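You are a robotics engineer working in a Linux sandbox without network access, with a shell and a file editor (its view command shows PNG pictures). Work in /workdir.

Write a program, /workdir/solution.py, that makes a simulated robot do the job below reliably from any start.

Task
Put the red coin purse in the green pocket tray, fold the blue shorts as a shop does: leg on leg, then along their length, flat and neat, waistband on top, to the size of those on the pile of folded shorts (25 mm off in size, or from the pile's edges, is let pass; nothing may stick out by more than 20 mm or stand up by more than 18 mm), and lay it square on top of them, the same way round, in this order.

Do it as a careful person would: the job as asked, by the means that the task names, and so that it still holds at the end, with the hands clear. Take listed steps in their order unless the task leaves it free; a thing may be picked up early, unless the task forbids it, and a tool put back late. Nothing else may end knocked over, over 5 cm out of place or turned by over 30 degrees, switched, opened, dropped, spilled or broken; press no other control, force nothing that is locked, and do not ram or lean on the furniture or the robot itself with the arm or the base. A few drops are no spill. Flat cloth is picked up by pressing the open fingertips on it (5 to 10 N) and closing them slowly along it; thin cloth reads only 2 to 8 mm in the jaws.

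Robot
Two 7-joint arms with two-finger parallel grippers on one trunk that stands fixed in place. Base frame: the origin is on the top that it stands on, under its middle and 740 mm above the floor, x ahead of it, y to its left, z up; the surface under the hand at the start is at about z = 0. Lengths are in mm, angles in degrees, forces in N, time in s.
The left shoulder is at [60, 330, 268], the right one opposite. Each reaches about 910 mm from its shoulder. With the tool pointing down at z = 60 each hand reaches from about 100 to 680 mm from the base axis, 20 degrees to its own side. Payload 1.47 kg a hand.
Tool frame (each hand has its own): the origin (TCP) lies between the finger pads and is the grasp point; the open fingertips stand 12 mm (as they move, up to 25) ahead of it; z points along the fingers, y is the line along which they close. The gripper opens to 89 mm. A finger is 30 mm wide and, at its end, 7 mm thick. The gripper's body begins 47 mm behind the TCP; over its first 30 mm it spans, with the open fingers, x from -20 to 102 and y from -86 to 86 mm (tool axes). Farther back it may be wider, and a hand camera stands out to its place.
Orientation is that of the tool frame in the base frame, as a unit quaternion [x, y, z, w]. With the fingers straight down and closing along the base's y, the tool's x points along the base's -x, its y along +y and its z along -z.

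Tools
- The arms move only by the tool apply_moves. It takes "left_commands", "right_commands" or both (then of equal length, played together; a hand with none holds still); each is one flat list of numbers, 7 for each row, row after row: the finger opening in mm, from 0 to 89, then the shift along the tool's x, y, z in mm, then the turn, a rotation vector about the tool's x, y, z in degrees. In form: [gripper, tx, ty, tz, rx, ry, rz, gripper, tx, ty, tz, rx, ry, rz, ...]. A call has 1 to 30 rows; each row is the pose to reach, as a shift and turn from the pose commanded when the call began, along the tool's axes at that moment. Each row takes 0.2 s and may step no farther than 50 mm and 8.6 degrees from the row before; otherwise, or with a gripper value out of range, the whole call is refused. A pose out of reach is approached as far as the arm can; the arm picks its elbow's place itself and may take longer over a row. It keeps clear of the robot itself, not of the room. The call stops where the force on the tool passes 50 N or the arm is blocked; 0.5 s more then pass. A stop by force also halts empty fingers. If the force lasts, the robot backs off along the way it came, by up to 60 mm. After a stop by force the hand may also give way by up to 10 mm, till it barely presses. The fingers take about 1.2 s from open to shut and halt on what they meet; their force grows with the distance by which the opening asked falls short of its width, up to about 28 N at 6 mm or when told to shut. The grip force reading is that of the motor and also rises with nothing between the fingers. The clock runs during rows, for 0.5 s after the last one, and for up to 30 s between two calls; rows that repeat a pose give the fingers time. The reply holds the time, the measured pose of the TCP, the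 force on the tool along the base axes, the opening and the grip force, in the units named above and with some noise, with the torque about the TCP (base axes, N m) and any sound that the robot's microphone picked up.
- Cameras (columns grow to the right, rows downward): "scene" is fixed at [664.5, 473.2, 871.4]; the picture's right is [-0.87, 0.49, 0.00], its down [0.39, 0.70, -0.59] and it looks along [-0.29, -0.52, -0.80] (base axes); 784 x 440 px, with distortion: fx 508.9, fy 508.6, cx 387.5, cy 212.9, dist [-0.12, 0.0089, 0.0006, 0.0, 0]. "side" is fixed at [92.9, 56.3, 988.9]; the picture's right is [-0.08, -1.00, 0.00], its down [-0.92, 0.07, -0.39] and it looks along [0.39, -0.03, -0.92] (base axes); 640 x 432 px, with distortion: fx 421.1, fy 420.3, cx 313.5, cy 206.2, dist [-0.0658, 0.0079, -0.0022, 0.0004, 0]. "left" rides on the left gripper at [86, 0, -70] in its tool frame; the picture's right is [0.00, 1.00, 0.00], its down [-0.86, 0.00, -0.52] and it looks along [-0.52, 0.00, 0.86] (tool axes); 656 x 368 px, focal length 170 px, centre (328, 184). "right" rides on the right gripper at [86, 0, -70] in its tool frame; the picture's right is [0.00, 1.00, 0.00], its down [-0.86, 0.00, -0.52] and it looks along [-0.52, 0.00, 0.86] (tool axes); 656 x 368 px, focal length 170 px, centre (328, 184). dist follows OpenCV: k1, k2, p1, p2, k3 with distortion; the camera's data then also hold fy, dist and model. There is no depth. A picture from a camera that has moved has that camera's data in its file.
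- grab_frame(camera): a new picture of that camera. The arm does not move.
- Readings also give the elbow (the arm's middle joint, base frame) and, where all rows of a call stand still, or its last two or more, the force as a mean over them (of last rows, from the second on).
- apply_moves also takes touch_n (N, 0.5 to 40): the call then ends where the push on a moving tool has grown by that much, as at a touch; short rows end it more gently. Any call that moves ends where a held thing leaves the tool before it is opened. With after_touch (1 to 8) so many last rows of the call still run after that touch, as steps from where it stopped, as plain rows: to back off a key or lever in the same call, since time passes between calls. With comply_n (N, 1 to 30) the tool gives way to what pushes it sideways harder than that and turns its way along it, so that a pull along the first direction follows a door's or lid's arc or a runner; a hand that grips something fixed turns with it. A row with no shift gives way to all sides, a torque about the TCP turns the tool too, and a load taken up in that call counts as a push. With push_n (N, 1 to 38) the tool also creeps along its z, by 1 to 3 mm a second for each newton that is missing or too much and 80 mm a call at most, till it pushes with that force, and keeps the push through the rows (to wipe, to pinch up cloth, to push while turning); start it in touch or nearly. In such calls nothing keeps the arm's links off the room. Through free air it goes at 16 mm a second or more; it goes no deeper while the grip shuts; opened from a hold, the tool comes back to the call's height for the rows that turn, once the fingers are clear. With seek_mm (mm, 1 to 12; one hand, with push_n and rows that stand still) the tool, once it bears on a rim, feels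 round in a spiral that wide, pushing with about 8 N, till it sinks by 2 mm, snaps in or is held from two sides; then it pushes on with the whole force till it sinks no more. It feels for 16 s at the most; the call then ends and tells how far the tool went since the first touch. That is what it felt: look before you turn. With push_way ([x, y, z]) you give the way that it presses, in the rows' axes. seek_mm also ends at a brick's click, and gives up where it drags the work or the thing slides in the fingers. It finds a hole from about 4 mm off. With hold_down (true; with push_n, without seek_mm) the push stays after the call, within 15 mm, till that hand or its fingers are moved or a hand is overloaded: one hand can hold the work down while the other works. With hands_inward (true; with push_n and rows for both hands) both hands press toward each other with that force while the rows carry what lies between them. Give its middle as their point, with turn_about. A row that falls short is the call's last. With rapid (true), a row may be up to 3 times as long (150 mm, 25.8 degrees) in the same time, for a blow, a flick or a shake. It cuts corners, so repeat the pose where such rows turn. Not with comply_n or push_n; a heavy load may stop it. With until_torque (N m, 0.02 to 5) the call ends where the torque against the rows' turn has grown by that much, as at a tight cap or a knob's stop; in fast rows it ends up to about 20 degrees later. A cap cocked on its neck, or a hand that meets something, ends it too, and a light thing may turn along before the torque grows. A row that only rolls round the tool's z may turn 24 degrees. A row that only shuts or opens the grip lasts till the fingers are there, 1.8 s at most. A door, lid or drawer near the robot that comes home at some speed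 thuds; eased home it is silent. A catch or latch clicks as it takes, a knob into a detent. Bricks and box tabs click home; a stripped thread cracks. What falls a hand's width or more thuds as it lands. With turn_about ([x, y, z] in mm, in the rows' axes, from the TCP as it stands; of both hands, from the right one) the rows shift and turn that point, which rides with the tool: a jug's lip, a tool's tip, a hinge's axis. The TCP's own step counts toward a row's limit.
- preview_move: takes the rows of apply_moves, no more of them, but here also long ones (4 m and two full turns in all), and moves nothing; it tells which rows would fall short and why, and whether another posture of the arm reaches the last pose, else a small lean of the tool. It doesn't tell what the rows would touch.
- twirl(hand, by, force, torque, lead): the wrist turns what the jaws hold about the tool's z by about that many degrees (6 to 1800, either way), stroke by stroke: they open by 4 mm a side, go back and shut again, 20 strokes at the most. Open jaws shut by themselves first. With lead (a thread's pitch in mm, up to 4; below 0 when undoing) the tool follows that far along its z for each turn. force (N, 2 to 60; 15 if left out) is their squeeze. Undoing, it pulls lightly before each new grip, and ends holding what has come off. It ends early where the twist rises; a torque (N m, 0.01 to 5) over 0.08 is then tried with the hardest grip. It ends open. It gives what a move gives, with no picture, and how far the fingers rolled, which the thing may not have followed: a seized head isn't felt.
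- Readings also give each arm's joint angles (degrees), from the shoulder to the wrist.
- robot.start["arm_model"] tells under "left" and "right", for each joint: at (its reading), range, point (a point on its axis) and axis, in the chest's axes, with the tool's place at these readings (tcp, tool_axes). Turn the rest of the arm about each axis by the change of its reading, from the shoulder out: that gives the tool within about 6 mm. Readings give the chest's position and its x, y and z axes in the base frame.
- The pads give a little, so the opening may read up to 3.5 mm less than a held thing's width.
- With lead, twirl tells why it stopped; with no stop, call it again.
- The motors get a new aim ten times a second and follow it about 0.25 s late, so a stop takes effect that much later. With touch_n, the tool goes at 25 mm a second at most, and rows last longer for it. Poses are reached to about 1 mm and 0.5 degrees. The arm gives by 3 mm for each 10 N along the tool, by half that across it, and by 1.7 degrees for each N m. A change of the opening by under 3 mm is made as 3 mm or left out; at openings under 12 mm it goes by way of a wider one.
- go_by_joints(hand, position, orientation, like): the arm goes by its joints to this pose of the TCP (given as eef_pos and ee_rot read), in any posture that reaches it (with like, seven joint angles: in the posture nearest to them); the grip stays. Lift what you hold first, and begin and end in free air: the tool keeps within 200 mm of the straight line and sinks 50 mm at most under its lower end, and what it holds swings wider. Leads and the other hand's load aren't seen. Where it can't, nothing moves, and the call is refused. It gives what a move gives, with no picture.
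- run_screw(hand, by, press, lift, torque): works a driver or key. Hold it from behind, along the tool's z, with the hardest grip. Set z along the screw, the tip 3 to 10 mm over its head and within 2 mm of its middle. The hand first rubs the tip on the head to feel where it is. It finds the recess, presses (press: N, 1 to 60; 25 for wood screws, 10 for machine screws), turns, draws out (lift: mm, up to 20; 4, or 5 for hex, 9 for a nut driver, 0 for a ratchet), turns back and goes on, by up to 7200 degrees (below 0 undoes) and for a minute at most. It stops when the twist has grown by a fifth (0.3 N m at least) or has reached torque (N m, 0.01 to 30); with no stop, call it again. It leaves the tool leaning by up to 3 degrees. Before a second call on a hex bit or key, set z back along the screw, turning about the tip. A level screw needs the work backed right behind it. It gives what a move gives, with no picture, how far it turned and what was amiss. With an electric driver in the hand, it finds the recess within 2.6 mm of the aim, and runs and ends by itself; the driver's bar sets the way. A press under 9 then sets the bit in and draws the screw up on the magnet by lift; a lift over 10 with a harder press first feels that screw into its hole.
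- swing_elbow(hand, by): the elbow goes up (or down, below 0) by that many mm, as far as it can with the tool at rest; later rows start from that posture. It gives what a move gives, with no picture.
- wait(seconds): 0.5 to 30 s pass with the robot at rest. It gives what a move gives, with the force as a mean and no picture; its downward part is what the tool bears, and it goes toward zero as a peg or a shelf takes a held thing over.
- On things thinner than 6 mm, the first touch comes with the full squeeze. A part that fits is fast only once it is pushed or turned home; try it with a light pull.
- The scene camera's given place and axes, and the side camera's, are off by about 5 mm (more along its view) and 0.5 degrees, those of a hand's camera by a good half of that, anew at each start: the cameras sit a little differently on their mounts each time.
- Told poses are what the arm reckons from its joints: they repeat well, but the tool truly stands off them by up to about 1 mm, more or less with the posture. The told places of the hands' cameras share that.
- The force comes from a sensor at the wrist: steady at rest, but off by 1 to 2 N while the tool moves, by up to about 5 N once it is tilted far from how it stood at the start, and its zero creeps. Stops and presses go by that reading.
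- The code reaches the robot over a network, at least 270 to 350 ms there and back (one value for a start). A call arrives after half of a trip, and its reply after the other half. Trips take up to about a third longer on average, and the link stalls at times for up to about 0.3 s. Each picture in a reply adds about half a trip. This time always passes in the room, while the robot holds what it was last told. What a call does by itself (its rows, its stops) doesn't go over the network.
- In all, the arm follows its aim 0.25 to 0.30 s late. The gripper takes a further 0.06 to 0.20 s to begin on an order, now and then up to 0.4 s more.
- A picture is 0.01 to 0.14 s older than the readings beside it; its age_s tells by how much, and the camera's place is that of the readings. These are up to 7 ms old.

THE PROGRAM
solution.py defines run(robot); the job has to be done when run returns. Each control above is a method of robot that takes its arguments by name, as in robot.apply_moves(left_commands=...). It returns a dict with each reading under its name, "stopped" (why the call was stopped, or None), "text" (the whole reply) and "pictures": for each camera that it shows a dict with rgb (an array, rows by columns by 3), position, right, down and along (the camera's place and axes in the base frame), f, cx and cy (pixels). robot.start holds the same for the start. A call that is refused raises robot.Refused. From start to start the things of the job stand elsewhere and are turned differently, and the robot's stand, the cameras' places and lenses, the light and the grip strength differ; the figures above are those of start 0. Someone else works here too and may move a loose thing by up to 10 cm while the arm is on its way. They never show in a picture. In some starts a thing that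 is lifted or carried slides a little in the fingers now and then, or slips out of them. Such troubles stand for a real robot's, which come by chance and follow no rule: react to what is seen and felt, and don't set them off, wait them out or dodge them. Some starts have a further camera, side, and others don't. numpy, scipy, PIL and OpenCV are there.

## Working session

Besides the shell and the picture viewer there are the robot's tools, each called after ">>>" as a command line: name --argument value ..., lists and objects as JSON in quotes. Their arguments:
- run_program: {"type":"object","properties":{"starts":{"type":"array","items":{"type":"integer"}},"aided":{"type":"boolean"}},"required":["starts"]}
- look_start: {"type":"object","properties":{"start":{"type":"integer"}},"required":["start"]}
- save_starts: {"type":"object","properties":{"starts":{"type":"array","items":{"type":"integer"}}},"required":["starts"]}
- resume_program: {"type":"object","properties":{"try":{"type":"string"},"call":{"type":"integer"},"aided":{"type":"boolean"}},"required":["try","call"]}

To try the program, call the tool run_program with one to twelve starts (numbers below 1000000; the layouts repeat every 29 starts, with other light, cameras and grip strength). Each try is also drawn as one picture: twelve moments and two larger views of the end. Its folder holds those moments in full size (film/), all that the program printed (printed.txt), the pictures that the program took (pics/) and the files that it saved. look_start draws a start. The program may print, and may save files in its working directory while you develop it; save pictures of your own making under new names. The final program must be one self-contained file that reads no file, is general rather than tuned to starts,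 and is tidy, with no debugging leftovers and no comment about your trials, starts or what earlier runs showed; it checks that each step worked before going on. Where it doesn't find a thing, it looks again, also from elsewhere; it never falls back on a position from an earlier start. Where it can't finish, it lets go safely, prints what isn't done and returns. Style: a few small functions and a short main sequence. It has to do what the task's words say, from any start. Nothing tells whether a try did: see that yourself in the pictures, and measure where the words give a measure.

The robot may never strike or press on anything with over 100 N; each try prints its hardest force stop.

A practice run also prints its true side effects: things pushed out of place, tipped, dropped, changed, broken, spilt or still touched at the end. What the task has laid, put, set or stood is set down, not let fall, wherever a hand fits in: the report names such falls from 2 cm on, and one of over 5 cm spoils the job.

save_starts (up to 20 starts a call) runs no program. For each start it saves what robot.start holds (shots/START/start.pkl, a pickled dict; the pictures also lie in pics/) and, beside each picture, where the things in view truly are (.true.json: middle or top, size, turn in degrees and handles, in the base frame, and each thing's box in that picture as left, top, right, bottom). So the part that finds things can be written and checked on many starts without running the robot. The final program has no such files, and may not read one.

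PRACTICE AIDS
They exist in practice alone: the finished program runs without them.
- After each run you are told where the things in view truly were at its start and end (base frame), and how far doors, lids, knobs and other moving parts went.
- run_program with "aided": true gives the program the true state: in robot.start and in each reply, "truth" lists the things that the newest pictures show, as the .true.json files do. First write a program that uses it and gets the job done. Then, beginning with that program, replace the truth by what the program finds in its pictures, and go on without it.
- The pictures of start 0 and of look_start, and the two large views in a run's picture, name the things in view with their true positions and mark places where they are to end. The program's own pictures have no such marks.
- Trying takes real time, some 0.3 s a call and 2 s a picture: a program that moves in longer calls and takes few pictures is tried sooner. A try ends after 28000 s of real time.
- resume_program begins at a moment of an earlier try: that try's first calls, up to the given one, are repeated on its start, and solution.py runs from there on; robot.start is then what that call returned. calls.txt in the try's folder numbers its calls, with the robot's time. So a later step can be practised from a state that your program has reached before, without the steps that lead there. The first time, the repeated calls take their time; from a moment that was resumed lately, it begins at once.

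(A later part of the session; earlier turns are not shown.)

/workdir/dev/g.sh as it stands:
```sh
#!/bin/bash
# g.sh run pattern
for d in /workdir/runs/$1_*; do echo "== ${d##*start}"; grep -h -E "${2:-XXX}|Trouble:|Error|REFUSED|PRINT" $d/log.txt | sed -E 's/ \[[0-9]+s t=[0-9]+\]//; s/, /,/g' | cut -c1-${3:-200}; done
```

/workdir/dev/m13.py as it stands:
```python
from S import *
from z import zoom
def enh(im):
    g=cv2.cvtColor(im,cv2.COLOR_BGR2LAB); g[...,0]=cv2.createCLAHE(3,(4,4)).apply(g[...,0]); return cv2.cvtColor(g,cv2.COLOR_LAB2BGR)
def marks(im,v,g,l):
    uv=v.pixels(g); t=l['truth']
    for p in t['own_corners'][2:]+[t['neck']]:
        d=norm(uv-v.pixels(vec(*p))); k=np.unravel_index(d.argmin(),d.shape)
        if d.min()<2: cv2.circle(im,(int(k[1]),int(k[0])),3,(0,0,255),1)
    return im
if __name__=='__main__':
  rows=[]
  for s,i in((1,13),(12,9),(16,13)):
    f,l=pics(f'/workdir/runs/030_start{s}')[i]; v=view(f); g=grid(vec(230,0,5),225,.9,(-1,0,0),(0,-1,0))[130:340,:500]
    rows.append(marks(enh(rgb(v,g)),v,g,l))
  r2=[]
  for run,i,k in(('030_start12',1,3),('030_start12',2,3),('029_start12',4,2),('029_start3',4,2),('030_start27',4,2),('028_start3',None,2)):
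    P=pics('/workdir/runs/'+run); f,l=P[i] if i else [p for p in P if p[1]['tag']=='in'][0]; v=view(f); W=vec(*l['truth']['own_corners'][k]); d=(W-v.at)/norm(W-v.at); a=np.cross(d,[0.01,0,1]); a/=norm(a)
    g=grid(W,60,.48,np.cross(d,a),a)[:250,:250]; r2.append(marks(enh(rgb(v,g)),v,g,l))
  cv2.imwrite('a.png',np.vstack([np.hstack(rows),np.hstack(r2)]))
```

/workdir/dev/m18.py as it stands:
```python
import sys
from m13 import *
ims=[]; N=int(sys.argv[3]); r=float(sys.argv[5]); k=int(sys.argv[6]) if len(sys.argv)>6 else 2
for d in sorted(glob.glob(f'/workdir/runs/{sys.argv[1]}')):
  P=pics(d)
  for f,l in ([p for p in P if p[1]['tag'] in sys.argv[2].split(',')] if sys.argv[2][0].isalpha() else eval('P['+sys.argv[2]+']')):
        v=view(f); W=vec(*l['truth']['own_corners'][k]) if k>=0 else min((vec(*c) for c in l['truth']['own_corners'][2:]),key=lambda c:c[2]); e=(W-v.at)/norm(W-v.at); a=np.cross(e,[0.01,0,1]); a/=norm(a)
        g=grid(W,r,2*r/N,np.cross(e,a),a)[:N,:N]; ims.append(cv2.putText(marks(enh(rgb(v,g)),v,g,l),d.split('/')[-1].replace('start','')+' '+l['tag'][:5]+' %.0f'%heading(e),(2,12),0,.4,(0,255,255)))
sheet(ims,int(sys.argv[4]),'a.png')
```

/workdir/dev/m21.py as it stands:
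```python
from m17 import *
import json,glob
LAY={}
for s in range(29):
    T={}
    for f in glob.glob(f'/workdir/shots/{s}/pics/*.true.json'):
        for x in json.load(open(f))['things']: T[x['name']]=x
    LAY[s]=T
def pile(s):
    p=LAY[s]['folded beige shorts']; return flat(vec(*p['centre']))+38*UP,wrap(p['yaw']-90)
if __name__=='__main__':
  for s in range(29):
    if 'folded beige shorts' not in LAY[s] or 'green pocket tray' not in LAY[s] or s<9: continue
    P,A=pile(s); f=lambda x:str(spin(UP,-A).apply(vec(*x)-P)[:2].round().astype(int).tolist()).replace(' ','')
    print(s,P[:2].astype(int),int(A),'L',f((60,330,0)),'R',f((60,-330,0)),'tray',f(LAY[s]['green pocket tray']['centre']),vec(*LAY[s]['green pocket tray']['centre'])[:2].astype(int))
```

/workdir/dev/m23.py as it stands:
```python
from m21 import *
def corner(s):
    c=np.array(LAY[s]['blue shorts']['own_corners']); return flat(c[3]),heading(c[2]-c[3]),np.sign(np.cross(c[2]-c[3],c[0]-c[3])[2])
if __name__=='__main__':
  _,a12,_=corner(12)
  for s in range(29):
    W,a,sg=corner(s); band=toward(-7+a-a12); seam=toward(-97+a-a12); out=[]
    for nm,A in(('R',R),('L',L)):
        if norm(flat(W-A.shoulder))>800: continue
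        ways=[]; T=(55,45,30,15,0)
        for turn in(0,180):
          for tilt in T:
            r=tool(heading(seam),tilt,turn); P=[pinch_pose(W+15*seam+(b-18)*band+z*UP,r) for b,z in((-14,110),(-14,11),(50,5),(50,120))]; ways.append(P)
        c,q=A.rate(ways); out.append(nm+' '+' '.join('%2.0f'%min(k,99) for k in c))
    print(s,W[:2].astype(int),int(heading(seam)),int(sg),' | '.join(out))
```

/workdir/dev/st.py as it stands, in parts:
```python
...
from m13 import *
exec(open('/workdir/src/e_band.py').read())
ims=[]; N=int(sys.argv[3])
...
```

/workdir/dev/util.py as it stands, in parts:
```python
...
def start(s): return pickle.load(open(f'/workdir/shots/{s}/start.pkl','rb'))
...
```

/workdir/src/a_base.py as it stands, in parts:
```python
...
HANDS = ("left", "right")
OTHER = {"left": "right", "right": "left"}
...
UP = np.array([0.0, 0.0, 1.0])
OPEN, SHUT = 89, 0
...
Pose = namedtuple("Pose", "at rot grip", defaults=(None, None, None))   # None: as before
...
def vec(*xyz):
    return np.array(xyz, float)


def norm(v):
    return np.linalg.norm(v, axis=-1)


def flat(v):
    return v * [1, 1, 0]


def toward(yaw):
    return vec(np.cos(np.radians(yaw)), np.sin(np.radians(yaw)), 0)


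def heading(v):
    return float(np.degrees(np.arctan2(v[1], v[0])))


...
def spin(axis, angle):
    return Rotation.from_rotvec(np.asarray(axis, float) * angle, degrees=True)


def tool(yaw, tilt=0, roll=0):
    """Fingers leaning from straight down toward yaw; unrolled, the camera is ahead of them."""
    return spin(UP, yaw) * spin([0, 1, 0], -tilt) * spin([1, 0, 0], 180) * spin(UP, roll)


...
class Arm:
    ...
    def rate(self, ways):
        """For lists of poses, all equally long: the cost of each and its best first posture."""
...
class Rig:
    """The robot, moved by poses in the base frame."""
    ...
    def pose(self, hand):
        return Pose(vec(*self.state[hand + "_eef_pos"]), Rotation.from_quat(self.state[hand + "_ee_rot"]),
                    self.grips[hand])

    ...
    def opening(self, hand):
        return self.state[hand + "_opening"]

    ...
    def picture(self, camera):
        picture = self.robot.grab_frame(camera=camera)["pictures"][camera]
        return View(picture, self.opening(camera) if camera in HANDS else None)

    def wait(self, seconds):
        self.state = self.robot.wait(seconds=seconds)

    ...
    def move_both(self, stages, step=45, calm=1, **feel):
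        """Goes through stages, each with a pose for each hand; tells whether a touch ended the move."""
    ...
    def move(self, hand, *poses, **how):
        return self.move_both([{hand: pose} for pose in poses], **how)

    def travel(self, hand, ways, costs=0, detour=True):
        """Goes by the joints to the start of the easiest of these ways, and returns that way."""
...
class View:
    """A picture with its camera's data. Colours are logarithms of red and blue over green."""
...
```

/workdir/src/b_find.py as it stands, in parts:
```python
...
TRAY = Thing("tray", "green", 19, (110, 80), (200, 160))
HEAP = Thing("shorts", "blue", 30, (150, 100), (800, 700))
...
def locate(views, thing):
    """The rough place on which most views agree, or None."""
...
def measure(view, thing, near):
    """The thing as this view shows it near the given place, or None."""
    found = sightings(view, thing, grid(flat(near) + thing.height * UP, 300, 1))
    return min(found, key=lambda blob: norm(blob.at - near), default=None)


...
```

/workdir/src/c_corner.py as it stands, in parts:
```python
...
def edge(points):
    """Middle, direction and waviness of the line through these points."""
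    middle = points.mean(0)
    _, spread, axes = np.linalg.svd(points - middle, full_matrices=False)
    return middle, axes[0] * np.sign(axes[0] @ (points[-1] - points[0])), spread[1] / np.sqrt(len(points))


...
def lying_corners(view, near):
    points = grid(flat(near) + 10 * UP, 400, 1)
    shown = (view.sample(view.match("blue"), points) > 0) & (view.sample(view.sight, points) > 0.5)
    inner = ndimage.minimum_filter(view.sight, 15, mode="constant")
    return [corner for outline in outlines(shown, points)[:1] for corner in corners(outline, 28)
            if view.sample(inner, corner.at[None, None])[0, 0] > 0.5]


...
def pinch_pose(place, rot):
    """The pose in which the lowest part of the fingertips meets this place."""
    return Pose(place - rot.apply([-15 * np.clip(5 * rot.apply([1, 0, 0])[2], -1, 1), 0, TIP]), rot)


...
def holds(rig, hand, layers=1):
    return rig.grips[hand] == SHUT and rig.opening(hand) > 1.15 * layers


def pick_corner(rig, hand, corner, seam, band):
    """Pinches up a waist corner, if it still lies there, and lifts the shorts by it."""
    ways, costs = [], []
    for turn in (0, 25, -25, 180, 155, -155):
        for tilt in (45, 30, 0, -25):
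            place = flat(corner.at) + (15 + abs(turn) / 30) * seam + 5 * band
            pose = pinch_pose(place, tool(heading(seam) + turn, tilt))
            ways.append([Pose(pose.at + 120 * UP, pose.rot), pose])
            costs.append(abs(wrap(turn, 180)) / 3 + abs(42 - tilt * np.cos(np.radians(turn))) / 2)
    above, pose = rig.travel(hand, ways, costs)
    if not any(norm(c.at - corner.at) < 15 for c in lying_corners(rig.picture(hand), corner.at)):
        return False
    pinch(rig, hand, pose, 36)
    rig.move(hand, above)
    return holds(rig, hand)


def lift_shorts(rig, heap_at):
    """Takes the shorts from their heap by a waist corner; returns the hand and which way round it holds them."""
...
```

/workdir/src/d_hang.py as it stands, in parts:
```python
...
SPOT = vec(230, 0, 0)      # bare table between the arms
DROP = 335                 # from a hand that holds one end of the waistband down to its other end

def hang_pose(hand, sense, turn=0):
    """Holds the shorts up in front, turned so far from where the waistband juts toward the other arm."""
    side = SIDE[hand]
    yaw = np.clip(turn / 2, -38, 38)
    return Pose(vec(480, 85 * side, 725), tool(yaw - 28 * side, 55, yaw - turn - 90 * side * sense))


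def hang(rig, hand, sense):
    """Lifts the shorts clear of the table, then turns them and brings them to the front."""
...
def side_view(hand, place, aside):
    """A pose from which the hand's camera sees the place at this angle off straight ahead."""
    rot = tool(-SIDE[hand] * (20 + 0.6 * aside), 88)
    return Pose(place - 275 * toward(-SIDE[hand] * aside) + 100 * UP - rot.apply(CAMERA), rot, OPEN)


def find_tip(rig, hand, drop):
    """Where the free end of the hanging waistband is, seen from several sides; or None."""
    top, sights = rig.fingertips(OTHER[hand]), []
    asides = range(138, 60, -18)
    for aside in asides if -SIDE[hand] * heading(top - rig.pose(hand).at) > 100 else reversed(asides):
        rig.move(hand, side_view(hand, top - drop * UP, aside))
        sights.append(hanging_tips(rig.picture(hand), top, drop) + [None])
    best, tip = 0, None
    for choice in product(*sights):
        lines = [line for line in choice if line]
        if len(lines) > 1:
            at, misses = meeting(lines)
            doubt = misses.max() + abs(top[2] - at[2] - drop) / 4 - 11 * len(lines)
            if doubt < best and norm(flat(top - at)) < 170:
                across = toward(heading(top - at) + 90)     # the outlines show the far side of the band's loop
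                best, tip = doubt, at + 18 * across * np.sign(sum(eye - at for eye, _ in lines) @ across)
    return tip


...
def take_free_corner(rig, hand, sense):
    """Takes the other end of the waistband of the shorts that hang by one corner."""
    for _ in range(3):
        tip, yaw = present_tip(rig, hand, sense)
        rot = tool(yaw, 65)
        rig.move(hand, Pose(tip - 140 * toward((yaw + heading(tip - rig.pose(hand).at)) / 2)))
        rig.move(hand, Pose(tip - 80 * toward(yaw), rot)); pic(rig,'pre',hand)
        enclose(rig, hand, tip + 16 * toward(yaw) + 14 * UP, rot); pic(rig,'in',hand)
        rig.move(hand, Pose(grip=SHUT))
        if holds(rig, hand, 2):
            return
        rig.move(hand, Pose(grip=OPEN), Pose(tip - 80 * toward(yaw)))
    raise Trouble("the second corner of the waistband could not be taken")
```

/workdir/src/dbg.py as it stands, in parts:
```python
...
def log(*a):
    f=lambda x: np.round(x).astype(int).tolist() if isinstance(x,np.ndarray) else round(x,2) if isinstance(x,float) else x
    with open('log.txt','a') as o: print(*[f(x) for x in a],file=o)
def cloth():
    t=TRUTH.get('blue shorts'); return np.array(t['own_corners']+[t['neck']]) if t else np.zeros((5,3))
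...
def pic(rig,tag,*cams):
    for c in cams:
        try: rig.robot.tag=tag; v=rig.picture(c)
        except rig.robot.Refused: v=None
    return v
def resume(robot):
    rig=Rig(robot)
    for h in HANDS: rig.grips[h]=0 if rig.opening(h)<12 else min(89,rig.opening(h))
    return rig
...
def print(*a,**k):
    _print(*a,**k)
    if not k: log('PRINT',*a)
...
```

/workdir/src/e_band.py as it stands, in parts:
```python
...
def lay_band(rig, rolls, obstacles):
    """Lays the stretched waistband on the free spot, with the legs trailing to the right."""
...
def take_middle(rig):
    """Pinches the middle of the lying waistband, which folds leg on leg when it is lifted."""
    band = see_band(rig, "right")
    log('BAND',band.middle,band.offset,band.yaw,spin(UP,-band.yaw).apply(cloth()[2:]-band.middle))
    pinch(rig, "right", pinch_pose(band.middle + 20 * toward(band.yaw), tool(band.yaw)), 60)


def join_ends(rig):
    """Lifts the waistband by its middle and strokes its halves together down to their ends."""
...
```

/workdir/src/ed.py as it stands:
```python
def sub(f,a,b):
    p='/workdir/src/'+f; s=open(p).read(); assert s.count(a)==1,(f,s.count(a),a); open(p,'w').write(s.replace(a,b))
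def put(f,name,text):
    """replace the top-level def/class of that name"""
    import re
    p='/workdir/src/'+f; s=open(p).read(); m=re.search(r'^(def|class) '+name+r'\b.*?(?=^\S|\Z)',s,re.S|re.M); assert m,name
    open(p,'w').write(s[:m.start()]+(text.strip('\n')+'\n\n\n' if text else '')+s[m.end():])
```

>>> run_program --starts '[12,13,10,25,3,4,7,21]' --aided true

```text
start 12: the program ran to its end; ended at 47 s after 22 calls; force stops 0; side effects: din shorts is still touched; picture: runs/058_start12/film.png
truly, at the start (base frame, mm): red coin purse middle [381.0, -217.0, 10.0], turned 143.0 degrees; din dish top [463.0, -66.0, 4.0], turned 125.0 degrees; blue shorts middle [375.0, -540.0, 34.0], its own corners (two of the hem, then the upper outer ends) [[389.0, -584.0, 1.0], [496.0, -511.0, 1.0], [442.0, -422.0, 5.0], [302.0, -475.0, 2.0]], the middle of its top edge [429.0, -484.0, 1.0], 18% lying open; green pocket tray middle [463.0, -66.0, 11.0], turned 125.0 degrees; folded beige shorts middle [666.0, -202.0, 30.0], turned 48.0 degrees; folded grey shorts middle [688.0, -206.0, 14.0], turned 46.0 degrees; linen board middle [670.0, -201.0, 3.0], turned 47.0 degrees
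truly, at the end (base frame, mm): red coin purse middle [381.0, -217.0, 10.0], turned 143.0 degrees; din dish top [463.0, -66.0, 4.0], turned 125.0 degrees; blue shorts middle [492.0, -67.0, 393.0], its own corners (two of the hem, then the upper outer ends) [[400.0, -74.0, 281.0], [535.0, -6.0, 52.0], [454.0, 27.0, 358.0], [469.0, -58.0, 722.0]], the middle of its top edge [439.0, -22.0, 534.0], 12% lying open; green pocket tray middle [463.0, -66.0, 11.0], turned 125.0 degrees

start 13: the program ran to its end; ended at 48 s after 22 calls; force stops 0; side effects: din shorts is still touched; picture: runs/058_start13/film.png
truly, at the start (base frame, mm): red coin purse middle [415.0, -291.0, 10.0], turned 158.0 degrees; din dish top [471.0, -53.0, 4.0], turned 143.0 degrees; blue shorts middle [437.0, -523.0, 34.0], its own corners (two of the hem, then the upper outer ends) [[461.0, -562.0, 1.0], [547.0, -464.0, 1.0], [472.0, -391.0, 6.0], [349.0, -478.0, 2.0]], the middle of its top edge [476.0, -455.0, 1.0], 18% lying open; green pocket tray middle [471.0, -53.0, 11.0], turned 143.0 degrees; folded beige shorts middle [655.0, -219.0, 30.0], turned 46.0 degrees; folded grey shorts middle [678.0, -222.0, 14.0], turned 44.0 degrees; linen board middle [660.0, -218.0, 3.0], turned 45.0 degrees
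truly, at the end (base frame, mm): red coin purse middle [415.0, -291.0, 10.0], turned 158.0 degrees; din dish top [471.0, -53.0, 4.0], turned 143.0 degrees; blue shorts middle [491.0, -67.0, 393.0], its own corners (two of the hem, then the upper outer ends) [[419.0, -26.0, 282.0], [555.0, -33.0, 53.0], [511.0, 31.0, 351.0], [471.0, -47.0, 718.0]], the middle of its top edge [474.0, -4.0, 529.0], 11% lying open; green pocket tray middle [471.0, -53.0, 11.0], turned 143.0 degrees

start 10: the program ran to its end; ended at 50 s after 23 calls; force stops 0; side effects: din shorts is still touched; picture: runs/058_start10/film.png
truly, at the start (base frame, mm): red coin purse middle [333.0, -242.0, 10.0], turned 104.0 degrees; din dish top [441.0, -101.0, 4.0], turned 135.0 degrees; blue shorts middle [365.0, -608.0, 34.0], its own corners (two of the hem, then the upper outer ends) [[386.0, -650.0, 1.0], [480.0, -561.0, 1.0], [413.0, -481.0, 5.0], [282.0, -555.0, 2.0]], the middle of its top edge [410.0, -545.0, 1.0], 18% lying open; green pocket tray middle [441.0, -101.0, 11.0], turned 135.0 degrees; folded beige shorts middle [632.0, -239.0, 30.0], turned 47.0 degrees; folded grey shorts middle [655.0, -242.0, 14.0], turned 44.0 degrees; linen board middle [637.0, -238.0, 3.0], turned 46.0 degrees
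truly, at the end (base frame, mm): red coin purse middle [333.0, -242.0, 10.0], turned 104.0 degrees; din dish top [441.0, -101.0, 4.0], turned 135.0 degrees; blue shorts middle [499.0, -62.0, 397.0], its own corners (two of the hem, then the upper outer ends) [[429.0, -32.0, 287.0], [553.0, -1.0, 60.0], [478.0, 27.0, 349.0], [466.0, -54.0, 709.0]], the middle of its top edge [461.0, -18.0, 529.0], 11% lying open

start 25: the program ran to its end; ended at 59 s after 25 calls; force stops 0; side effects: din shorts is still touched; picture: runs/058_start25/film.png
truly, at the start (base frame, mm): red coin purse middle [386.0, -302.0, 10.0], turned 113.0 degrees; din dish top [471.0, -113.0, 4.0], turned 142.0 degrees; blue shorts middle [425.0, -581.0, 34.0], its own corners (two of the hem, then the upper outer ends) [[456.0, -615.0, 1.0], [523.0, -504.0, 1.0], [437.0, -445.0, 5.0], [331.0, -551.0, 2.0]], the middle of its top edge [451.0, -507.0, 1.0], 18% lying open; green pocket tray middle [471.0, -113.0, 11.0], turned 142.0 degrees
truly, at the end (base frame, mm): red coin purse middle [386.0, -302.0, 10.0], turned 113.0 degrees; din dish top [471.0, -113.0, 4.0], turned 142.0 degrees; blue shorts middle [491.0, -58.0, 393.0], its own corners (two of the hem, then the upper outer ends) [[444.0, -125.0, 267.0], [463.0, 19.0, 61.0], [410.0, 5.0, 374.0], [474.0, -65.0, 706.0]], the middle of its top edge [421.0, -45.0, 524.0], 12% lying open

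start 3: the program ran to its end; ended at 48 s after 23 calls; force stops 0; side effects: din shorts is still touched; picture: runs/058_start3/film.png
truly, at the start (base frame, mm): red coin purse middle [383.0, -444.0, 10.0], turned 132.0 degrees; din dish top [454.0, -200.0, 4.0], turned 131.0 degrees; blue shorts middle [416.0, -709.0, 34.0], its own corners (two of the hem, then the upper outer ends) [[444.0, -746.0, 1.0], [520.0, -640.0, 1.0], [440.0, -575.0, 5.0], [325.0, -671.0, 2.0]], the middle of its top edge [448.0, -638.0, 1.0], 18% lying open; green pocket tray middle [454.0, -200.0, 11.0], turned 131.0 degrees; folded beige shorts middle [655.0, -358.0, 30.0], turned 43.0 degrees; folded grey shorts middle [677.0, -365.0, 14.0], turned 41.0 degrees; linen board middle [660.0, -357.0, 3.0], turned 42.0 degrees
truly, at the end (base frame, mm): red coin purse middle [383.0, -444.0, 10.0], turned 132.0 degrees; din dish top [454.0, -200.0, 4.0], turned 131.0 degrees; blue shorts middle [504.0, -86.0, 395.0], its own corners (two of the hem, then the upper outer ends) [[451.0, -44.0, 283.0], [551.0, -30.0, 57.0], [516.0, -5.0, 344.0], [485.0, -63.0, 714.0]], the middle of its top edge [490.0, -36.0, 526.0], 10% lying open

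start 4: the program ran to its end; ended at 49 s after 23 calls; force stops 0; side effects: din shorts is still touched; picture: runs/058_start4/film.png
truly, at the start (base frame, mm): red coin purse middle [362.0, -324.0, 10.0], turned 133.0 degrees; din dish top [521.0, -79.0, 4.0], turned 148.0 degrees; blue shorts middle [415.0, -639.0, 34.0], its own corners (two of the hem, then the upper outer ends) [[443.0, -676.0, 1.0], [520.0, -571.0, 1.0], [440.0, -505.0, 5.0], [324.0, -600.0, 2.0]], the middle of its top edge [448.0, -568.0, 1.0], 18% lying open; green pocket tray middle [521.0, -79.0, 11.0], turned 148.0 degrees; folded beige shorts middle [664.0, -282.0, 30.0], turned 49.0 degrees; folded grey shorts middle [685.0, -285.0, 14.0], turned 47.0 degrees; linen board middle [669.0, -280.0, 3.0], turned 48.0 degrees
truly, at the end (base frame, mm): red coin purse middle [362.0, -324.0, 10.0], turned 133.0 degrees; din dish top [521.0, -79.0, 4.0], turned 148.0 degrees; blue shorts middle [502.0, -68.0, 396.0], its own corners (two of the hem, then the upper outer ends) [[438.0, -36.0, 286.0], [559.0, -16.0, 59.0], [499.0, 21.0, 344.0], [472.0, -44.0, 707.0]], the middle of its top edge [475.0, -15.0, 527.0], 10% lying open

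start 7: the program ran to its end; ended at 24 s after 10 calls; force stops 0; side effects: din shorts is still touched; picture: runs/058_start7/film.png
truly, at the start (base frame, mm): red coin purse middle [340.0, -341.0, 10.0], turned 115.0 degrees; din dish top [422.0, -88.0, 4.0], turned 152.0 degrees; blue shorts middle [347.0, -622.0, 34.0], its own corners (two of the hem, then the upper outer ends) [[373.0, -660.0, 1.0], [454.0, -559.0, 1.0], [377.0, -489.0, 5.0], [258.0, -581.0, 2.0]], the middle of its top edge [383.0, -552.0, 1.0], 18% lying open; green pocket tray middle [422.0, -88.0, 11.0], turned 152.0 degrees; folded beige shorts middle [586.0, -278.0, 30.0], turned 45.0 degrees; folded grey shorts middle [609.0, -282.0, 14.0], turned 42.0 degrees; linen board middle [591.0, -276.0, 3.0], turned 44.0 degrees
truly, at the end (base frame, mm): red coin purse middle [340.0, -341.0, 10.0], turned 115.0 degrees; din dish top [422.0, -88.0, 4.0], turned 152.0 degrees; blue shorts middle [350.0, -622.0, 32.0], its own corners (two of the hem, then the upper outer ends) [[373.0, -660.0, 1.0], [465.0, -556.0, 1.0], [388.0, -486.0, 6.0], [256.0, -579.0, 8.0]], the middle of its top edge [392.0, -551.0, 2.0], 18% lying open; upper tier middle [510.0, -476.0, -178.0], turned 135.0 degrees; beige picnic tray middle [535.0, -390.0, -198.0], turned 135.0 degrees

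start 21: the program ran to its end; ended at 57 s after 25 calls; force stops 0; side effects: din shorts is still touched; picture: runs/058_start21/film.png
truly, at the start (base frame, mm): red coin purse middle [379.0, -389.0, 10.0], turned 129.0 degrees; din dish top [498.0, -175.0, 4.0], turned 130.0 degrees; blue shorts middle [380.0, -654.0, 34.0], its own corners (two of the hem, then the upper outer ends) [[403.0, -695.0, 1.0], [492.0, -600.0, 1.0], [420.0, -524.0, 5.0], [295.0, -606.0, 2.0]], the middle of its top edge [421.0, -588.0, 1.0], 18% lying open; green pocket tray middle [498.0, -175.0, 11.0], turned 130.0 degrees; folded beige shorts middle [653.0, -359.0, 30.0], turned 49.0 degrees; folded grey shorts middle [674.0, -362.0, 14.0], turned 46.0 degrees; linen board middle [657.0, -357.0, 3.0], turned 47.0 degrees
truly, at the end (base frame, mm): red coin purse middle [379.0, -389.0, 10.0], turned 129.0 degrees; din dish top [498.0, -175.0, 4.0], turned 130.0 degrees; blue shorts middle [506.0, -72.0, 422.0], its own corners (two of the hem, then the upper outer ends) [[432.0, -119.0, 291.0], [529.0, 6.0, 93.0], [464.0, 27.0, 398.0], [478.0, -54.0, 709.0]], the middle of its top edge [455.0, -20.0, 552.0], 12% lying open
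```

```bash
cd /workdir/dev; ./g.sh 058 "^VAR" | paste - - ; python3 m18.py '058_*' a,b 160 8 45 3
```

```text
== 10	VAR 0 58 40 [8,4,2] [53,-4,16] [52,-5,7] [-34,6,8] 2.8 CW2 185 az 98 349
== 12	VAR 0 44 40 [12,5,2] [40,-1,13] [38,-1,9] [-27,0,4] 2.9 CW2 183 az 117 359
== 13	VAR 0 50 40 [10,3,2] [49,-4,18] [45,-6,7] [-30,-5,6] 2.0 CW2 185 az 82 351
== 21	VAR 1 30 20 [11,2,2] [-2,-2,6] [-3,0,5] [-28,5,19] 4.1 CW2 162 az 102 399
== 25	VAR 1 22 40 [11,-1,2] [-3,-3,7] [-2,-2,8] [-26,11,16] 3.5 CW2 159 az 135 374
== 3	VAR 0 50 0 [12,2,2] [43,-3,15] [41,-2,7] [-19,1,17] 2.4 CW2 186 az 68 344
== 4	VAR 0 50 20 [9,2,2] [49,-6,20] [45,-5,8] [-38,1,17] 2.4 CW2 188 az 84 345
== 7	<run_path>.Trouble: stopped in row 7 (right hand): the arm was blocked (arm near the robot's body); the commanded pose is now the measured one
```

```bash
cd /workdir/dev; cat > m26.py <<'E'
from m23 import *
_,a12,_=corner(12); T=(60,45,30,15,0,-15,-30,-45)
print(T)
for s in(1,2,8,17,26,27,9):
    W,a,sg=corner(s); band=toward(-7+a-a12); seam=toward(-97+a-a12)
    for nm,A in(('R',R),('L',L)):
        if norm(flat(W-A.shoulder))>830: continue
        out=[]
        for turn in(0,25,-25):
          ways=[]
          for roll in(0,180):
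            for tilt in T:
              r=tool(heading(seam)+turn,tilt,roll); ways.append([pinch_pose(W+(10)*seam+(b-22-10)*band+z*UP,r) for b,z in((-14,90),(-14,11),(46,5),(46,100))])
          c,q=A.rate(ways); c=c.reshape(2,-1); out.append(f'{turn}:'+' '.join(('%2.0f'%k+("'" if j else '')) if k<70 else ' -' for k,j in zip(c.min(0),c.argmin(0))))
        print(s,nm,' | '.join(out))
E
python3 m26.py; grep -h "pick_corner\*\|pinch " ../runs/04[0-9]_start{1,2,8,17,26,27}/log.txt 2>/dev/null | cut -c1-110 | head -0; for d in ../runs/0[34]*_start{1,2,8,17,26,27}; do [ -f $d/log.txt ] && grep -h "pinch " $d/log.txt | sed -n 3p | sed "s|^|${d##*/} |" | cut -c1-130; done; tail -12 ../runs/058_start7/log.txt | grep "^#" | cut -c1-200
```

```text
(60, 45, 30, 15, 0, -15, -30, -45)
1 R 0:56 69'  -  -  -  -  - 33' | 25: -  -  -  -  -  -  9 35' | -25:24 40'  -  -  -  -  - 46
1 L 0: -  -  -  -  -  -  -  - | 25: -  -  -  -  -  -  -  - | -25:51 58' 53' 70'  -  -  -  -
2 R 0: -  - 50' 14' 27'  1  1  7' | 25: -  -  -  - 25'  1  1 39 | -25:11 22  -  - 28'  3  1  6'
2 L 0: - 63 46  -  -  -  -  - | 25: -  -  -  -  -  -  -  - | -25:19 16 19  -  -  -  -  -
8 R 0:14 36  -  -  - 13'  1  7' | 25: -  -  - 34'  -  4  1 17' | -25: 5  5 10'  -  - 44  3  6'
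8 L 0:29 31 31  -  -  -  -  - | 25: -  - 61  -  -  -  -  - | -25: 2  6  2'  -  -  -  -  -
17 R 0: -  -  -  -  -  9  1 39 | 25: -  -  -  -  - 11  1 39 | -25: -  -  - 50'  - 12  1 18'
17 L 0: -  -  -  -  -  -  -  - | 25: -  -  -  -  -  -  -  - | -25: -  -  -  -  -  -  -  -
26 R 0: -  - 47' 15' 16'  1  1 15' | 25: -  -  -  - 13'  1  1 39 | -25:21 26  -  - 17'  2  1  6'
27 R 0: -  -  -  -  -  -  1 20' | 25: -  -  -  -  -  -  1 39 | -25: -  -  -  -  -  -  5  9'
27 L 0: -  -  -  -  -  -  -  - | 25: -  -  -  -  -  -  -  - | -25: -  -  -  -  -  -  -  -
9 R 0: -  - 17'  1  0  1  1 20' | 25: -  -  6'  1  1  1  1 14' | -25: - 38  7  1  0  1  1  9'
030_start1 #10 [57s t=24] pinch R(205 -344 29) o=3.1 F(-0 -0 7) q(-26 -11 63 170 -22 54 160) 
045_start1 #10 [59s t=23] pinch R(205 -343 30) o=3.6 F(0 2 7) q(-26 -10 63 170 -22 54 160) 
047_start1 #10 [50s t=24] pinch R(206 -344 29) o=3.1 F(2 -0 9) q(-27 -10 63 169 -22 54 161) 
048_start1 #10 [34s t=20] pinch R(206 -343 30) o=2.8 F(0 -0 7) q(-27 -10 63 169 -22 54 160) 
030_start27 #11 [42s t=21] pinch R(69 -490 31) o=7.1 F(1 -1 9) q(-106 -19 5 173 21 48 17) 
043_start27 #11 [35s t=21] pinch R(69 -489 31) o=7.1 F(1 -0 10) q(-108 -19 7 174 22 48 17) 
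045_start27 #11 [43s t=20] pinch R(69 -489 31) o=7.1 F(1 -1 9) q(-108 -20 6 174 22 48 17) 
#10 [49s t=24] run R(244 -607 29) o=43.9 F(-0 -0 3) q(-139 -11 79 168 -38 -6 62) stopped in row 7 (right hand): the arm was blocked (arm near the robot's body); the commanded pose i
```

```bash
cd /workdir/src; python3 - <<'E'
from ed import *
put('c_corner.py','pinch','''
def pinch(rig, hand):
    """Presses the open fingertips on the cloth just below them and closes them along it."""
    rig.move(hand, Pose(rig.pose(hand).at - 30 * UP), step=5, touch_n=4)
    rig.move(hand, Pose(), Pose(grip=rig.grips[hand] / 2), Pose(grip=SHUT), push_n=7)
''')
put('c_corner.py','pick_corner','''
def stroke_ways(corner, seam, band, gap):
    """Ways on which one fingertip strokes inward over a corner, so that its side seam rolls out to the edge."""
    inward = np.cross(seam, UP) * np.sign(np.cross(seam, UP) @ band)
    ways, costs = [], []
    for turn, tilt in product((0, 22, -22), (44, 30, 15, 0, -15, -28)):
        rot = tool(heading(seam) + turn, tilt, 180 * (tilt < 0))
        finger = rot.apply([0, gap / 2, 0])
        place = flat(corner) + 11 * seam - finger * np.sign(finger @ inward)
        ways.append([pinch_pose(place + reach * inward + height * UP, rot)
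                     for reach, height in ((-14, 110), (-14, 13), (10, 13), (46, 10))])
        costs.append(abs(turn) / 2 + (44 - tilt) / 5)
    return ways, costs


def pick_corner(rig, hand, corner, seam, band, gap=44):
    """Pinches up a waist corner by its side seam, if it still lies there."""
    above, *stroke = rig.travel(hand, *stroke_ways(corner, seam, band, gap))
    if not any(norm(c.at - corner) < 15 for c in lying_corners(rig.picture(hand), corner)):
        return False
    rig.move(hand, Pose(stroke[0].at + 35 * UP, grip=gap), Pose(), Pose())
    rig.move(hand, stroke[0], Pose(), *stroke[1:], step=5)
    pinch(rig, hand)
    rig.move(hand, Pose(stroke[-1].at + 110 * UP), calm=3)
    return holds(rig, hand)
''')
sub('c_corner.py','pick_corner(rig, hand, corner, seam, band):\n            return','pick_corner(rig, hand, corner.at, seam, band):\n            return')
sub('d_hang.py','DROP = 335 ','DROP = 360 ')
sub('d_hang.py','at + 18 * across','at + 6 * across')
sub('d_hang.py','holds(rig, hand, 2)','holds(rig, hand)')
sub('e_band.py','''    pinch(rig, "right", pinch_pose(band.middle + 20 * toward(band.yaw), tool(band.yaw)), 60)
''','''    pose = pinch_pose(band.middle + 20 * toward(band.yaw) + 14 * UP, tool(band.yaw))
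    rig.move("right", Pose(pose.at + 40 * UP, pose.rot, 60), pose)
    pinch(rig, "right")
''')
E
cat > x5.py <<'E'
def held(C,A,droop,pl,pr,w=164,tw=0):
    v=toward(A+90); b=spin(toward(A),-droop).apply(v)
    Rr=spin(v,-pr)*tool(A-90,-min(90-droop,62)); Rl=spin(b,-pl)*tool(A-90,max(droop-10,0),tw)
    return {'right':Pose(C,Rr),'left':Pose(C+w*b,Rl)}
def rel(rig,tag,h,k):
    p=rig.pose(h); c=cloth(); log(tag,p.rot.inv().apply(c[k]-p.at),rig.opening(h),'CW2',int(norm(c[4]-c[2])),'CW3',int(norm(c[4]-c[3])))
def run(robot):
    rig=Rig(robot)
    views=[View(p,rig.opening(n) if n in HANDS else None) for n,p in robot.start['pictures'].items()]
    tray=measure(views[0],TRAY,locate(views,TRAY))
    h,sense=lift_shorts(rig,locate(views,HEAP)); o=OTHER[h]; pic(rig,'b',h); rel(rig,'HOLD',h,3)
    rig.travel(o,[[side_view(o,hang_pose(h,1).at-DROP*UP,a) for a in(102,120)]])
    hang(rig,h,sense)
    take_free_corner(rig,o,sense); pic(rig,'shut',o); rel(rig,'GRIP',o,2); rel(rig,'HOLD',h,3)
    lay_band(rig,{o:0,h:90+90*sense},tray.outline if tray else vec(999,0,0)[None])
    take_middle(rig)
    join_ends(rig); pic(rig,'zip','left'); p=rig.pose('left'); log('WTOOL',p.rot.inv().apply(cloth()[2:]-p.at),rig.opening('left'))
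    rig.move_both([held(vec(420,-80,480),5,30,10,10),held(vec(340,-20,590),0,10,20,20)],calm=6)
    pic(rig,'hang','scene'); log('REL',cloth()-rig.pose('right').at)
E
./mk x5.py
```

```text
(no output)
```

>>> run_program --starts '[12,0,17,16]' --aided true

```text
start 12: the program ran to its end; ended at 125 s after 55 calls; force stops 0; side effects: din shorts is still touched; picture: runs/059_start12/film.png
truly, at the start (base frame, mm): red coin purse middle [381.0, -217.0, 10.0], turned 143.0 degrees; din dish top [463.0, -66.0, 4.0], turned 125.0 degrees; blue shorts middle [375.0, -540.0, 34.0], its own corners (two of the hem, then the upper outer ends) [[389.0, -584.0, 1.0], [496.0, -511.0, 1.0], [442.0, -422.0, 5.0], [302.0, -475.0, 2.0]], the middle of its top edge [429.0, -484.0, 1.0], 18% lying open; green pocket tray middle [463.0, -66.0, 11.0], turned 125.0 degrees; folded beige shorts middle [666.0, -202.0, 30.0], turned 48.0 degrees; folded grey shorts middle [688.0, -206.0, 14.0], turned 46.0 degrees; linen board middle [670.0, -201.0, 3.0], turned 47.0 degrees
truly, at the end (base frame, mm): red coin purse middle [388.0, -197.0, 10.0], turned 117.0 degrees; din dish top [463.0, -66.0, 4.0], turned 125.0 degrees; blue shorts middle [351.0, 91.0, 353.0], its own corners (two of the hem, then the upper outer ends) [[341.0, 173.0, 90.0], [380.0, 219.0, 119.0], [332.0, 163.0, 592.0], [327.0, 172.0, 560.0]], the middle of its top edge [334.0, -9.0, 600.0], 9% lying open

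start 0: the program ran to its end; ended at 122 s after 55 calls; force stops 0; side effects: din shorts is still touched; picture: runs/059_start0/film.png
truly, at the start (base frame, mm): red coin purse middle [443.0, -11.0, 10.0], turned 171.0 degrees; din dish top [364.0, 203.0, 4.0], turned 165.0 degrees; blue shorts middle [676.0, -215.0, 34.0], its own corners (two of the hem, then the upper outer ends) [[723.0, -214.0, 1.0], [683.0, -90.0, 1.0], [582.0, -116.0, 5.0], [592.0, -266.0, 2.0]], the middle of its top edge [638.0, -146.0, 1.0], 18% lying open; green pocket tray middle [364.0, 203.0, 11.0], turned 165.0 degrees; folded beige shorts middle [619.0, 225.0, 30.0], turned 91.0 degrees; folded grey shorts middle [638.0, 239.0, 14.0], turned 88.0 degrees; linen board middle [621.0, 229.0, 3.0], turned 90.0 degrees
truly, at the end (base frame, mm): red coin purse middle [400.0, 24.0, 10.0], turned 167.0 degrees; din dish top [364.0, 203.0, 4.0], turned 165.0 degrees; blue shorts middle [352.0, 74.0, 351.0], its own corners (two of the hem, then the upper outer ends) [[340.0, 139.0, 85.0], [373.0, 196.0, 109.0], [333.0, 156.0, 584.0], [343.0, 172.0, 558.0]], the middle of its top edge [336.0, -5.0, 603.0], 8% lying open

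start 17: the program ran to its end; ended at 152 s after 68 calls; force stops 0; side effects: din shorts is still touched; picture: runs/059_start17/film.png
truly, at the start (base frame, mm): red coin purse middle [237.0, -163.0, 10.0], turned 149.0 degrees; din dish top [370.0, 65.0, 4.0], turned 125.0 degrees; blue shorts middle [262.0, -485.0, 34.0], its own corners (two of the hem, then the upper outer ends) [[292.0, -520.0, 1.0], [362.0, -411.0, 1.0], [278.0, -350.0, 5.0], [169.0, -453.0, 2.0]], the middle of its top edge [291.0, -412.0, 1.0], 18% lying open; folded beige shorts middle [519.0, -139.0, 30.0], turned 48.0 degrees; green pocket tray middle [370.0, 65.0, 11.0], turned 125.0 degrees; folded grey shorts middle [541.0, -143.0, 14.0], turned 45.0 degrees; linen board middle [524.0, -138.0, 3.0], turned 46.0 degrees
truly, at the end (base frame, mm): red coin purse middle [235.0, -162.0, 10.0], turned 150.0 degrees; din dish top [335.0, 102.0, 4.0], turned 136.0 degrees; blue shorts middle [346.0, 73.0, 363.0], its own corners (two of the hem, then the upper outer ends) [[301.0, -13.0, 58.0], [322.0, 245.0, 173.0], [331.0, 161.0, 556.0], [276.0, 30.0, 451.0]], the middle of its top edge [331.0, 3.0, 607.0], 12% lying open

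start 16: the program ran to its end; ended at 145 s after 67 calls; force stops 0; side effects: din shorts is still touched; picture: runs/059_start16/film.png
truly, at the start (base frame, mm): red coin purse middle [479.0, 297.0, 10.0], turned -145.0 degrees; din dish top [238.0, 429.0, 4.0], turned -135.0 degrees; blue shorts middle [772.0, 303.0, 34.0], its own corners (two of the hem, then the upper outer ends) [[809.0, 332.0, 1.0], [702.0, 406.0, 1.0], [638.0, 324.0, 5.0], [737.0, 212.0, 2.0]], the middle of its top edge [701.0, 334.0, 1.0], 18% lying open; folded beige shorts middle [422.0, 592.0, 30.0], turned 139.0 degrees; folded grey shorts middle [425.0, 613.0, 14.0], turned 136.0 degrees; linen board middle [420.0, 596.0, 3.0], turned 137.0 degrees; green pocket tray middle [238.0, 429.0, 11.0], turned -135.0 degrees
truly, at the end (base frame, mm): red coin purse middle [479.0, 297.0, 10.0], turned -145.0 degrees; din dish top [238.0, 429.0, 4.0], turned -135.0 degrees; blue shorts middle [348.0, 82.0, 354.0], its own corners (two of the hem, then the upper outer ends) [[379.0, 125.0, 84.0], [342.0, 206.0, 122.0], [320.0, 168.0, 587.0], [348.0, 169.0, 555.0]], the middle of its top edge [337.0, -3.0, 604.0], 9% lying open
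```

```bash
cd /workdir/dev; ./g.sh 059 "^[A-Z0-9]{2,} |!" ; python3 st.py '059_*' see_band,tent,zip,hang 230 8
```

```text
== 0
HOLD [-17,0,10] 2.5 CW2 55 CW3 161
UP 32.74 -13.13
EST -46.57 [-4,13,0]
GRIP [-26,-6,-9] 3.6 CW2 189 CW3 194
HOLD [-17,0,11] 2.0 CW2 189 CW3 194
SEAM 5.41 0.96
BAND [185,3,0] -10 1.12 [[11,184,14],[26,-164,38],[-4,-4,2]]
TENT [[-57,-13,-172],[-27,-30,-189],[-18,0,-8]] 5.3
WTOOL [[-16,-1,-24],[-31,-3,3],[153,0,-48]] 5.3
REL [[-9,158,-505],[26,216,-482],[-7,176,-7],[3,192,-33],[-4,14,12]]
== 12
HOLD [-18,0,11] 2.0 CW2 56 CW3 161
UP 66.5 -18.5
EST -63.7 [-7,7,0]
GRIP [-23,-4,0] 4.0 CW2 190 CW3 194
HOLD [-17,0,12] 2.0 CW2 190 CW3 194
SEAM 4.78 1.15
BAND [203,7,0] -1 -8.58 [[15,188,10],[2,-168,28],[0,3,2]]
TENT [[-74,-21,-170],[-29,-52,-188],[-12,-2,-7]] 7.5
WTOOL [[-24,-4,-31],[-33,10,-2],[156,2,-45]] 6.0
REL [[5,189,-501],[36,237,-473],[-7,182,1],[-12,191,-31],[-5,10,9]]
== 16
HOLD [-17,0,11] 2.3 CW2 55 CW3 162
UP -20.97 -38.2
EST 26.89 [-4,17,-12]
TURN 26.89 26.44
EST 49.28 [0,16,-13]
GRIP [-41,-2,-15] 3.5 CW2 192 CW3 191
HOLD [-18,0,11] 2.0 CW2 192 CW3 191
SEAM 2.95 0.49
BAND [194,-19,0] 0 -18.05 [[8,-185,11],[-1,185,15],[-1,3,7]]
TENT [[-60,-33,-180],[-50,18,-182],[-21,3,-9]] 8.2
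WTOOL [[-26,3,-34],[-27,-9,9],[152,-4,-53]] 5.1
REL [[43,147,-506],[-1,224,-469],[-20,187,-4],[8,189,-36],[-3,16,13]]
== 17
HOLD [-1,0,25] 2.3 CW2 57 CW3 161
UP -126.55 -101.16
EST -120.47 [9,24,-8]
TURN -120.47 53.1
EST -67.5 [-12,33,15]
GRIP [-17,1,-28] 4.0 CW2 193 CW3 182
HOLD [-3,-1,25] 2.0 CW2 193 CW3 182
SEAM 0.25 0.23
BAND [176,-16,0] 22 8.9 [[10,195,6],[31,-153,50],[-6,3,2]]
TENT [[-80,-47,-165],[-52,-70,-158],[-24,-2,-9]] 5.6
WTOOL [[-16,8,-2],[-16,13,7],[147,5,-52]] 7.3
REL [[-39,-28,-532],[2,248,-420],[-9,178,-35],[-61,94,-130],[-9,20,16]]
```

View /workdir/dev/a.png

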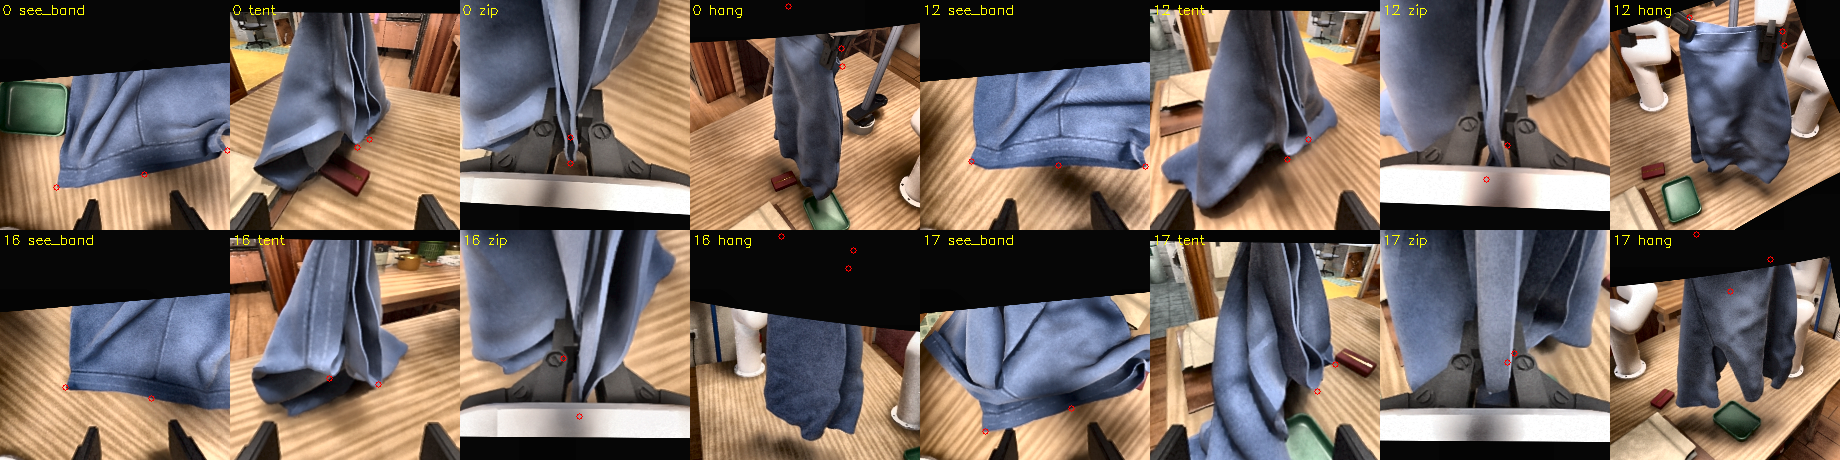

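```bash
cd /workdir/src; for s in 0 12 16 17; do grep -E "^#[0-9]+ .*(pinch|lay_band|take_free_corner) " ../runs/059_start$s/log.txt | awk '{printf "%s:%s ",$1,$4}'; echo; done
python3 - <<'E'
s=open('x5.py').read(); open('xh.py','w').write(s[:s.index('def run')]); open('x5.py','w').write(s[s.index('def run'):])
E
sed -i 's/\$1 dbg.py/xh.py $1 dbg.py/' mk
cat > x2.py <<'E'
def run(robot):
    rig=resume(robot); yaw=-70; top=vec(400,0,0)
    rig.move("left",Pose(top-250*toward(yaw)+380*UP,tool(yaw,75)))
    for z,t in((320,0),(450,0),(600,0),(600,-35),(600,35)):
        rig.move("right",Pose(top+z*UP,tool(yaw,t)),calm=6); rig.wait(2); pic(rig,'tent','left'); log('TENT',z,t,spin(UP,-yaw).apply(cloth()-top-z*UP),rig.opening('right'))
E
./mk x2.py; grep -c . ../runs/059_start12/calls.txt; sed -n 45,48p ../runs/059_start12/calls.txt | cut -c1-150
```

```text
#10:pinch #11:pinch #30:take_free_corner #31:take_free_corner #35:take_free_corner #37:lay_band #39:lay_band #40:lay_band #44:pinch #45:pinch 
#10:pinch #11:pinch #30:take_free_corner #31:take_free_corner #35:take_free_corner #37:lay_band #39:lay_band #40:lay_band #44:pinch #45:pinch 
#10:pinch #11:pinch #42:take_free_corner #43:take_free_corner #47:take_free_corner #49:lay_band #51:lay_band #52:lay_band #56:pinch #57:pinch 
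#10:pinch #11:pinch #43:take_free_corner #44:take_free_corner #48:take_free_corner #50:lay_band #52:lay_band #53:lay_band #57:pinch #58:pinch 
55
45 96.4 s apply_moves
46 98.5 s apply_moves
47 101.5 s apply_moves
48 103.2 s apply_moves
```

>>> resume_program --try "059_start12" --call 45 --aided true

```text
start 12: the program ran to its end; ended at 114 s after 8 calls; force stops 0; side effects: din shorts is still touched; picture: runs/060_start12/film.png
truly, at the start (base frame, mm): red coin purse middle [381.0, -217.0, 10.0], turned 143.0 degrees; din dish top [463.0, -66.0, 4.0], turned 125.0 degrees; blue shorts middle [375.0, -540.0, 34.0], its own corners (two of the hem, then the upper outer ends) [[389.0, -584.0, 1.0], [496.0, -511.0, 1.0], [442.0, -422.0, 5.0], [302.0, -475.0, 2.0]], the middle of its top edge [429.0, -484.0, 1.0], 18% lying open; green pocket tray middle [463.0, -66.0, 11.0], turned 125.0 degrees; folded beige shorts middle [666.0, -202.0, 30.0], turned 48.0 degrees; folded grey shorts middle [688.0, -206.0, 14.0], turned 46.0 degrees; linen board middle [670.0, -201.0, 3.0], turned 47.0 degrees
truly, at the end (base frame, mm): red coin purse middle [383.0, -212.0, 10.0], turned 139.0 degrees; din dish top [463.0, -66.0, 4.0], turned 125.0 degrees; blue shorts middle [417.0, -23.0, 267.0], its own corners (two of the hem, then the upper outer ends) [[379.0, -116.0, 6.0], [522.0, -19.0, 16.0], [349.0, 77.0, 382.0], [344.0, 8.0, 355.0]], the middle of its top edge [395.0, 10.0, 533.0], 15% lying open
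```

>>> resume_program --try "059_start17" --call 58 --aided true

```text
start 17: the program ran to its end; ended at 148 s after 8 calls; force stops 0; side effects: din shorts is still touched; picture: runs/061_start17/film.png
truly, at the start (base frame, mm): red coin purse middle [237.0, -163.0, 10.0], turned 149.0 degrees; din dish top [370.0, 65.0, 4.0], turned 125.0 degrees; blue shorts middle [262.0, -485.0, 34.0], its own corners (two of the hem, then the upper outer ends) [[292.0, -520.0, 1.0], [362.0, -411.0, 1.0], [278.0, -350.0, 5.0], [169.0, -453.0, 2.0]], the middle of its top edge [291.0, -412.0, 1.0], 18% lying open; folded beige shorts middle [519.0, -139.0, 30.0], turned 48.0 degrees; green pocket tray middle [370.0, 65.0, 11.0], turned 125.0 degrees; folded grey shorts middle [541.0, -143.0, 14.0], turned 45.0 degrees; linen board middle [524.0, -138.0, 3.0], turned 46.0 degrees
truly, at the end (base frame, mm): red coin purse middle [235.0, -162.0, 10.0], turned 150.0 degrees; din dish top [335.0, 102.0, 4.0], turned 136.0 degrees; blue shorts middle [408.0, -21.0, 276.0], its own corners (two of the hem, then the upper outer ends) [[425.0, -78.0, 40.0], [422.0, -15.0, 14.0], [412.0, 46.0, 346.0], [373.0, 54.0, 368.0]], the middle of its top edge [389.0, 23.0, 528.0], 12% lying open; green pocket tray middle [335.0, 102.0, 11.0], turned 136.0 degrees
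```

```bash
cd /workdir/dev; ./g.sh '06[01]' "^[A-Z0-9]{2,} |!" ; python3 st.py '06[01]_*' tent 200 10
```

```text
== 12
TENT 320 0 [[262,-139,-318],[59,106,-317],[-66,14,-175],[-45,-45,-184],[-12,-2,-6]] 7.5
TENT 450 0 [[210,-134,-419],[55,109,-448],[-84,-17,-159],[-20,-59,-177],[-11,-1,-2]] 7.5
      ! ['right hand out of reach,approached as far as the arm can: row 5 (row 5: the arm is stretched; short by 4.0 mm and 0.0 degrees)']
CRASH all last):
<run_path>.Trouble: a hand could not reach its place
== 17
TENT 320 0 [[17,65,-305],[-108,107,-318],[-58,-32,-183],[-56,-60,-159],[-25,-2,-9]] 5.6
TENT 450 0 [[19,65,-431],[-77,99,-448],[-43,14,-188],[-57,-26,-165],[-25,-2,-5]] 5.6
      ! ['right hand out of reach,approached as far as the arm can: row 5 (row 5: the arm is stretched; short by 4.0 mm and 0.0 degrees)']
CRASH all last):
<run_path>.Trouble: a hand could not reach its place
```

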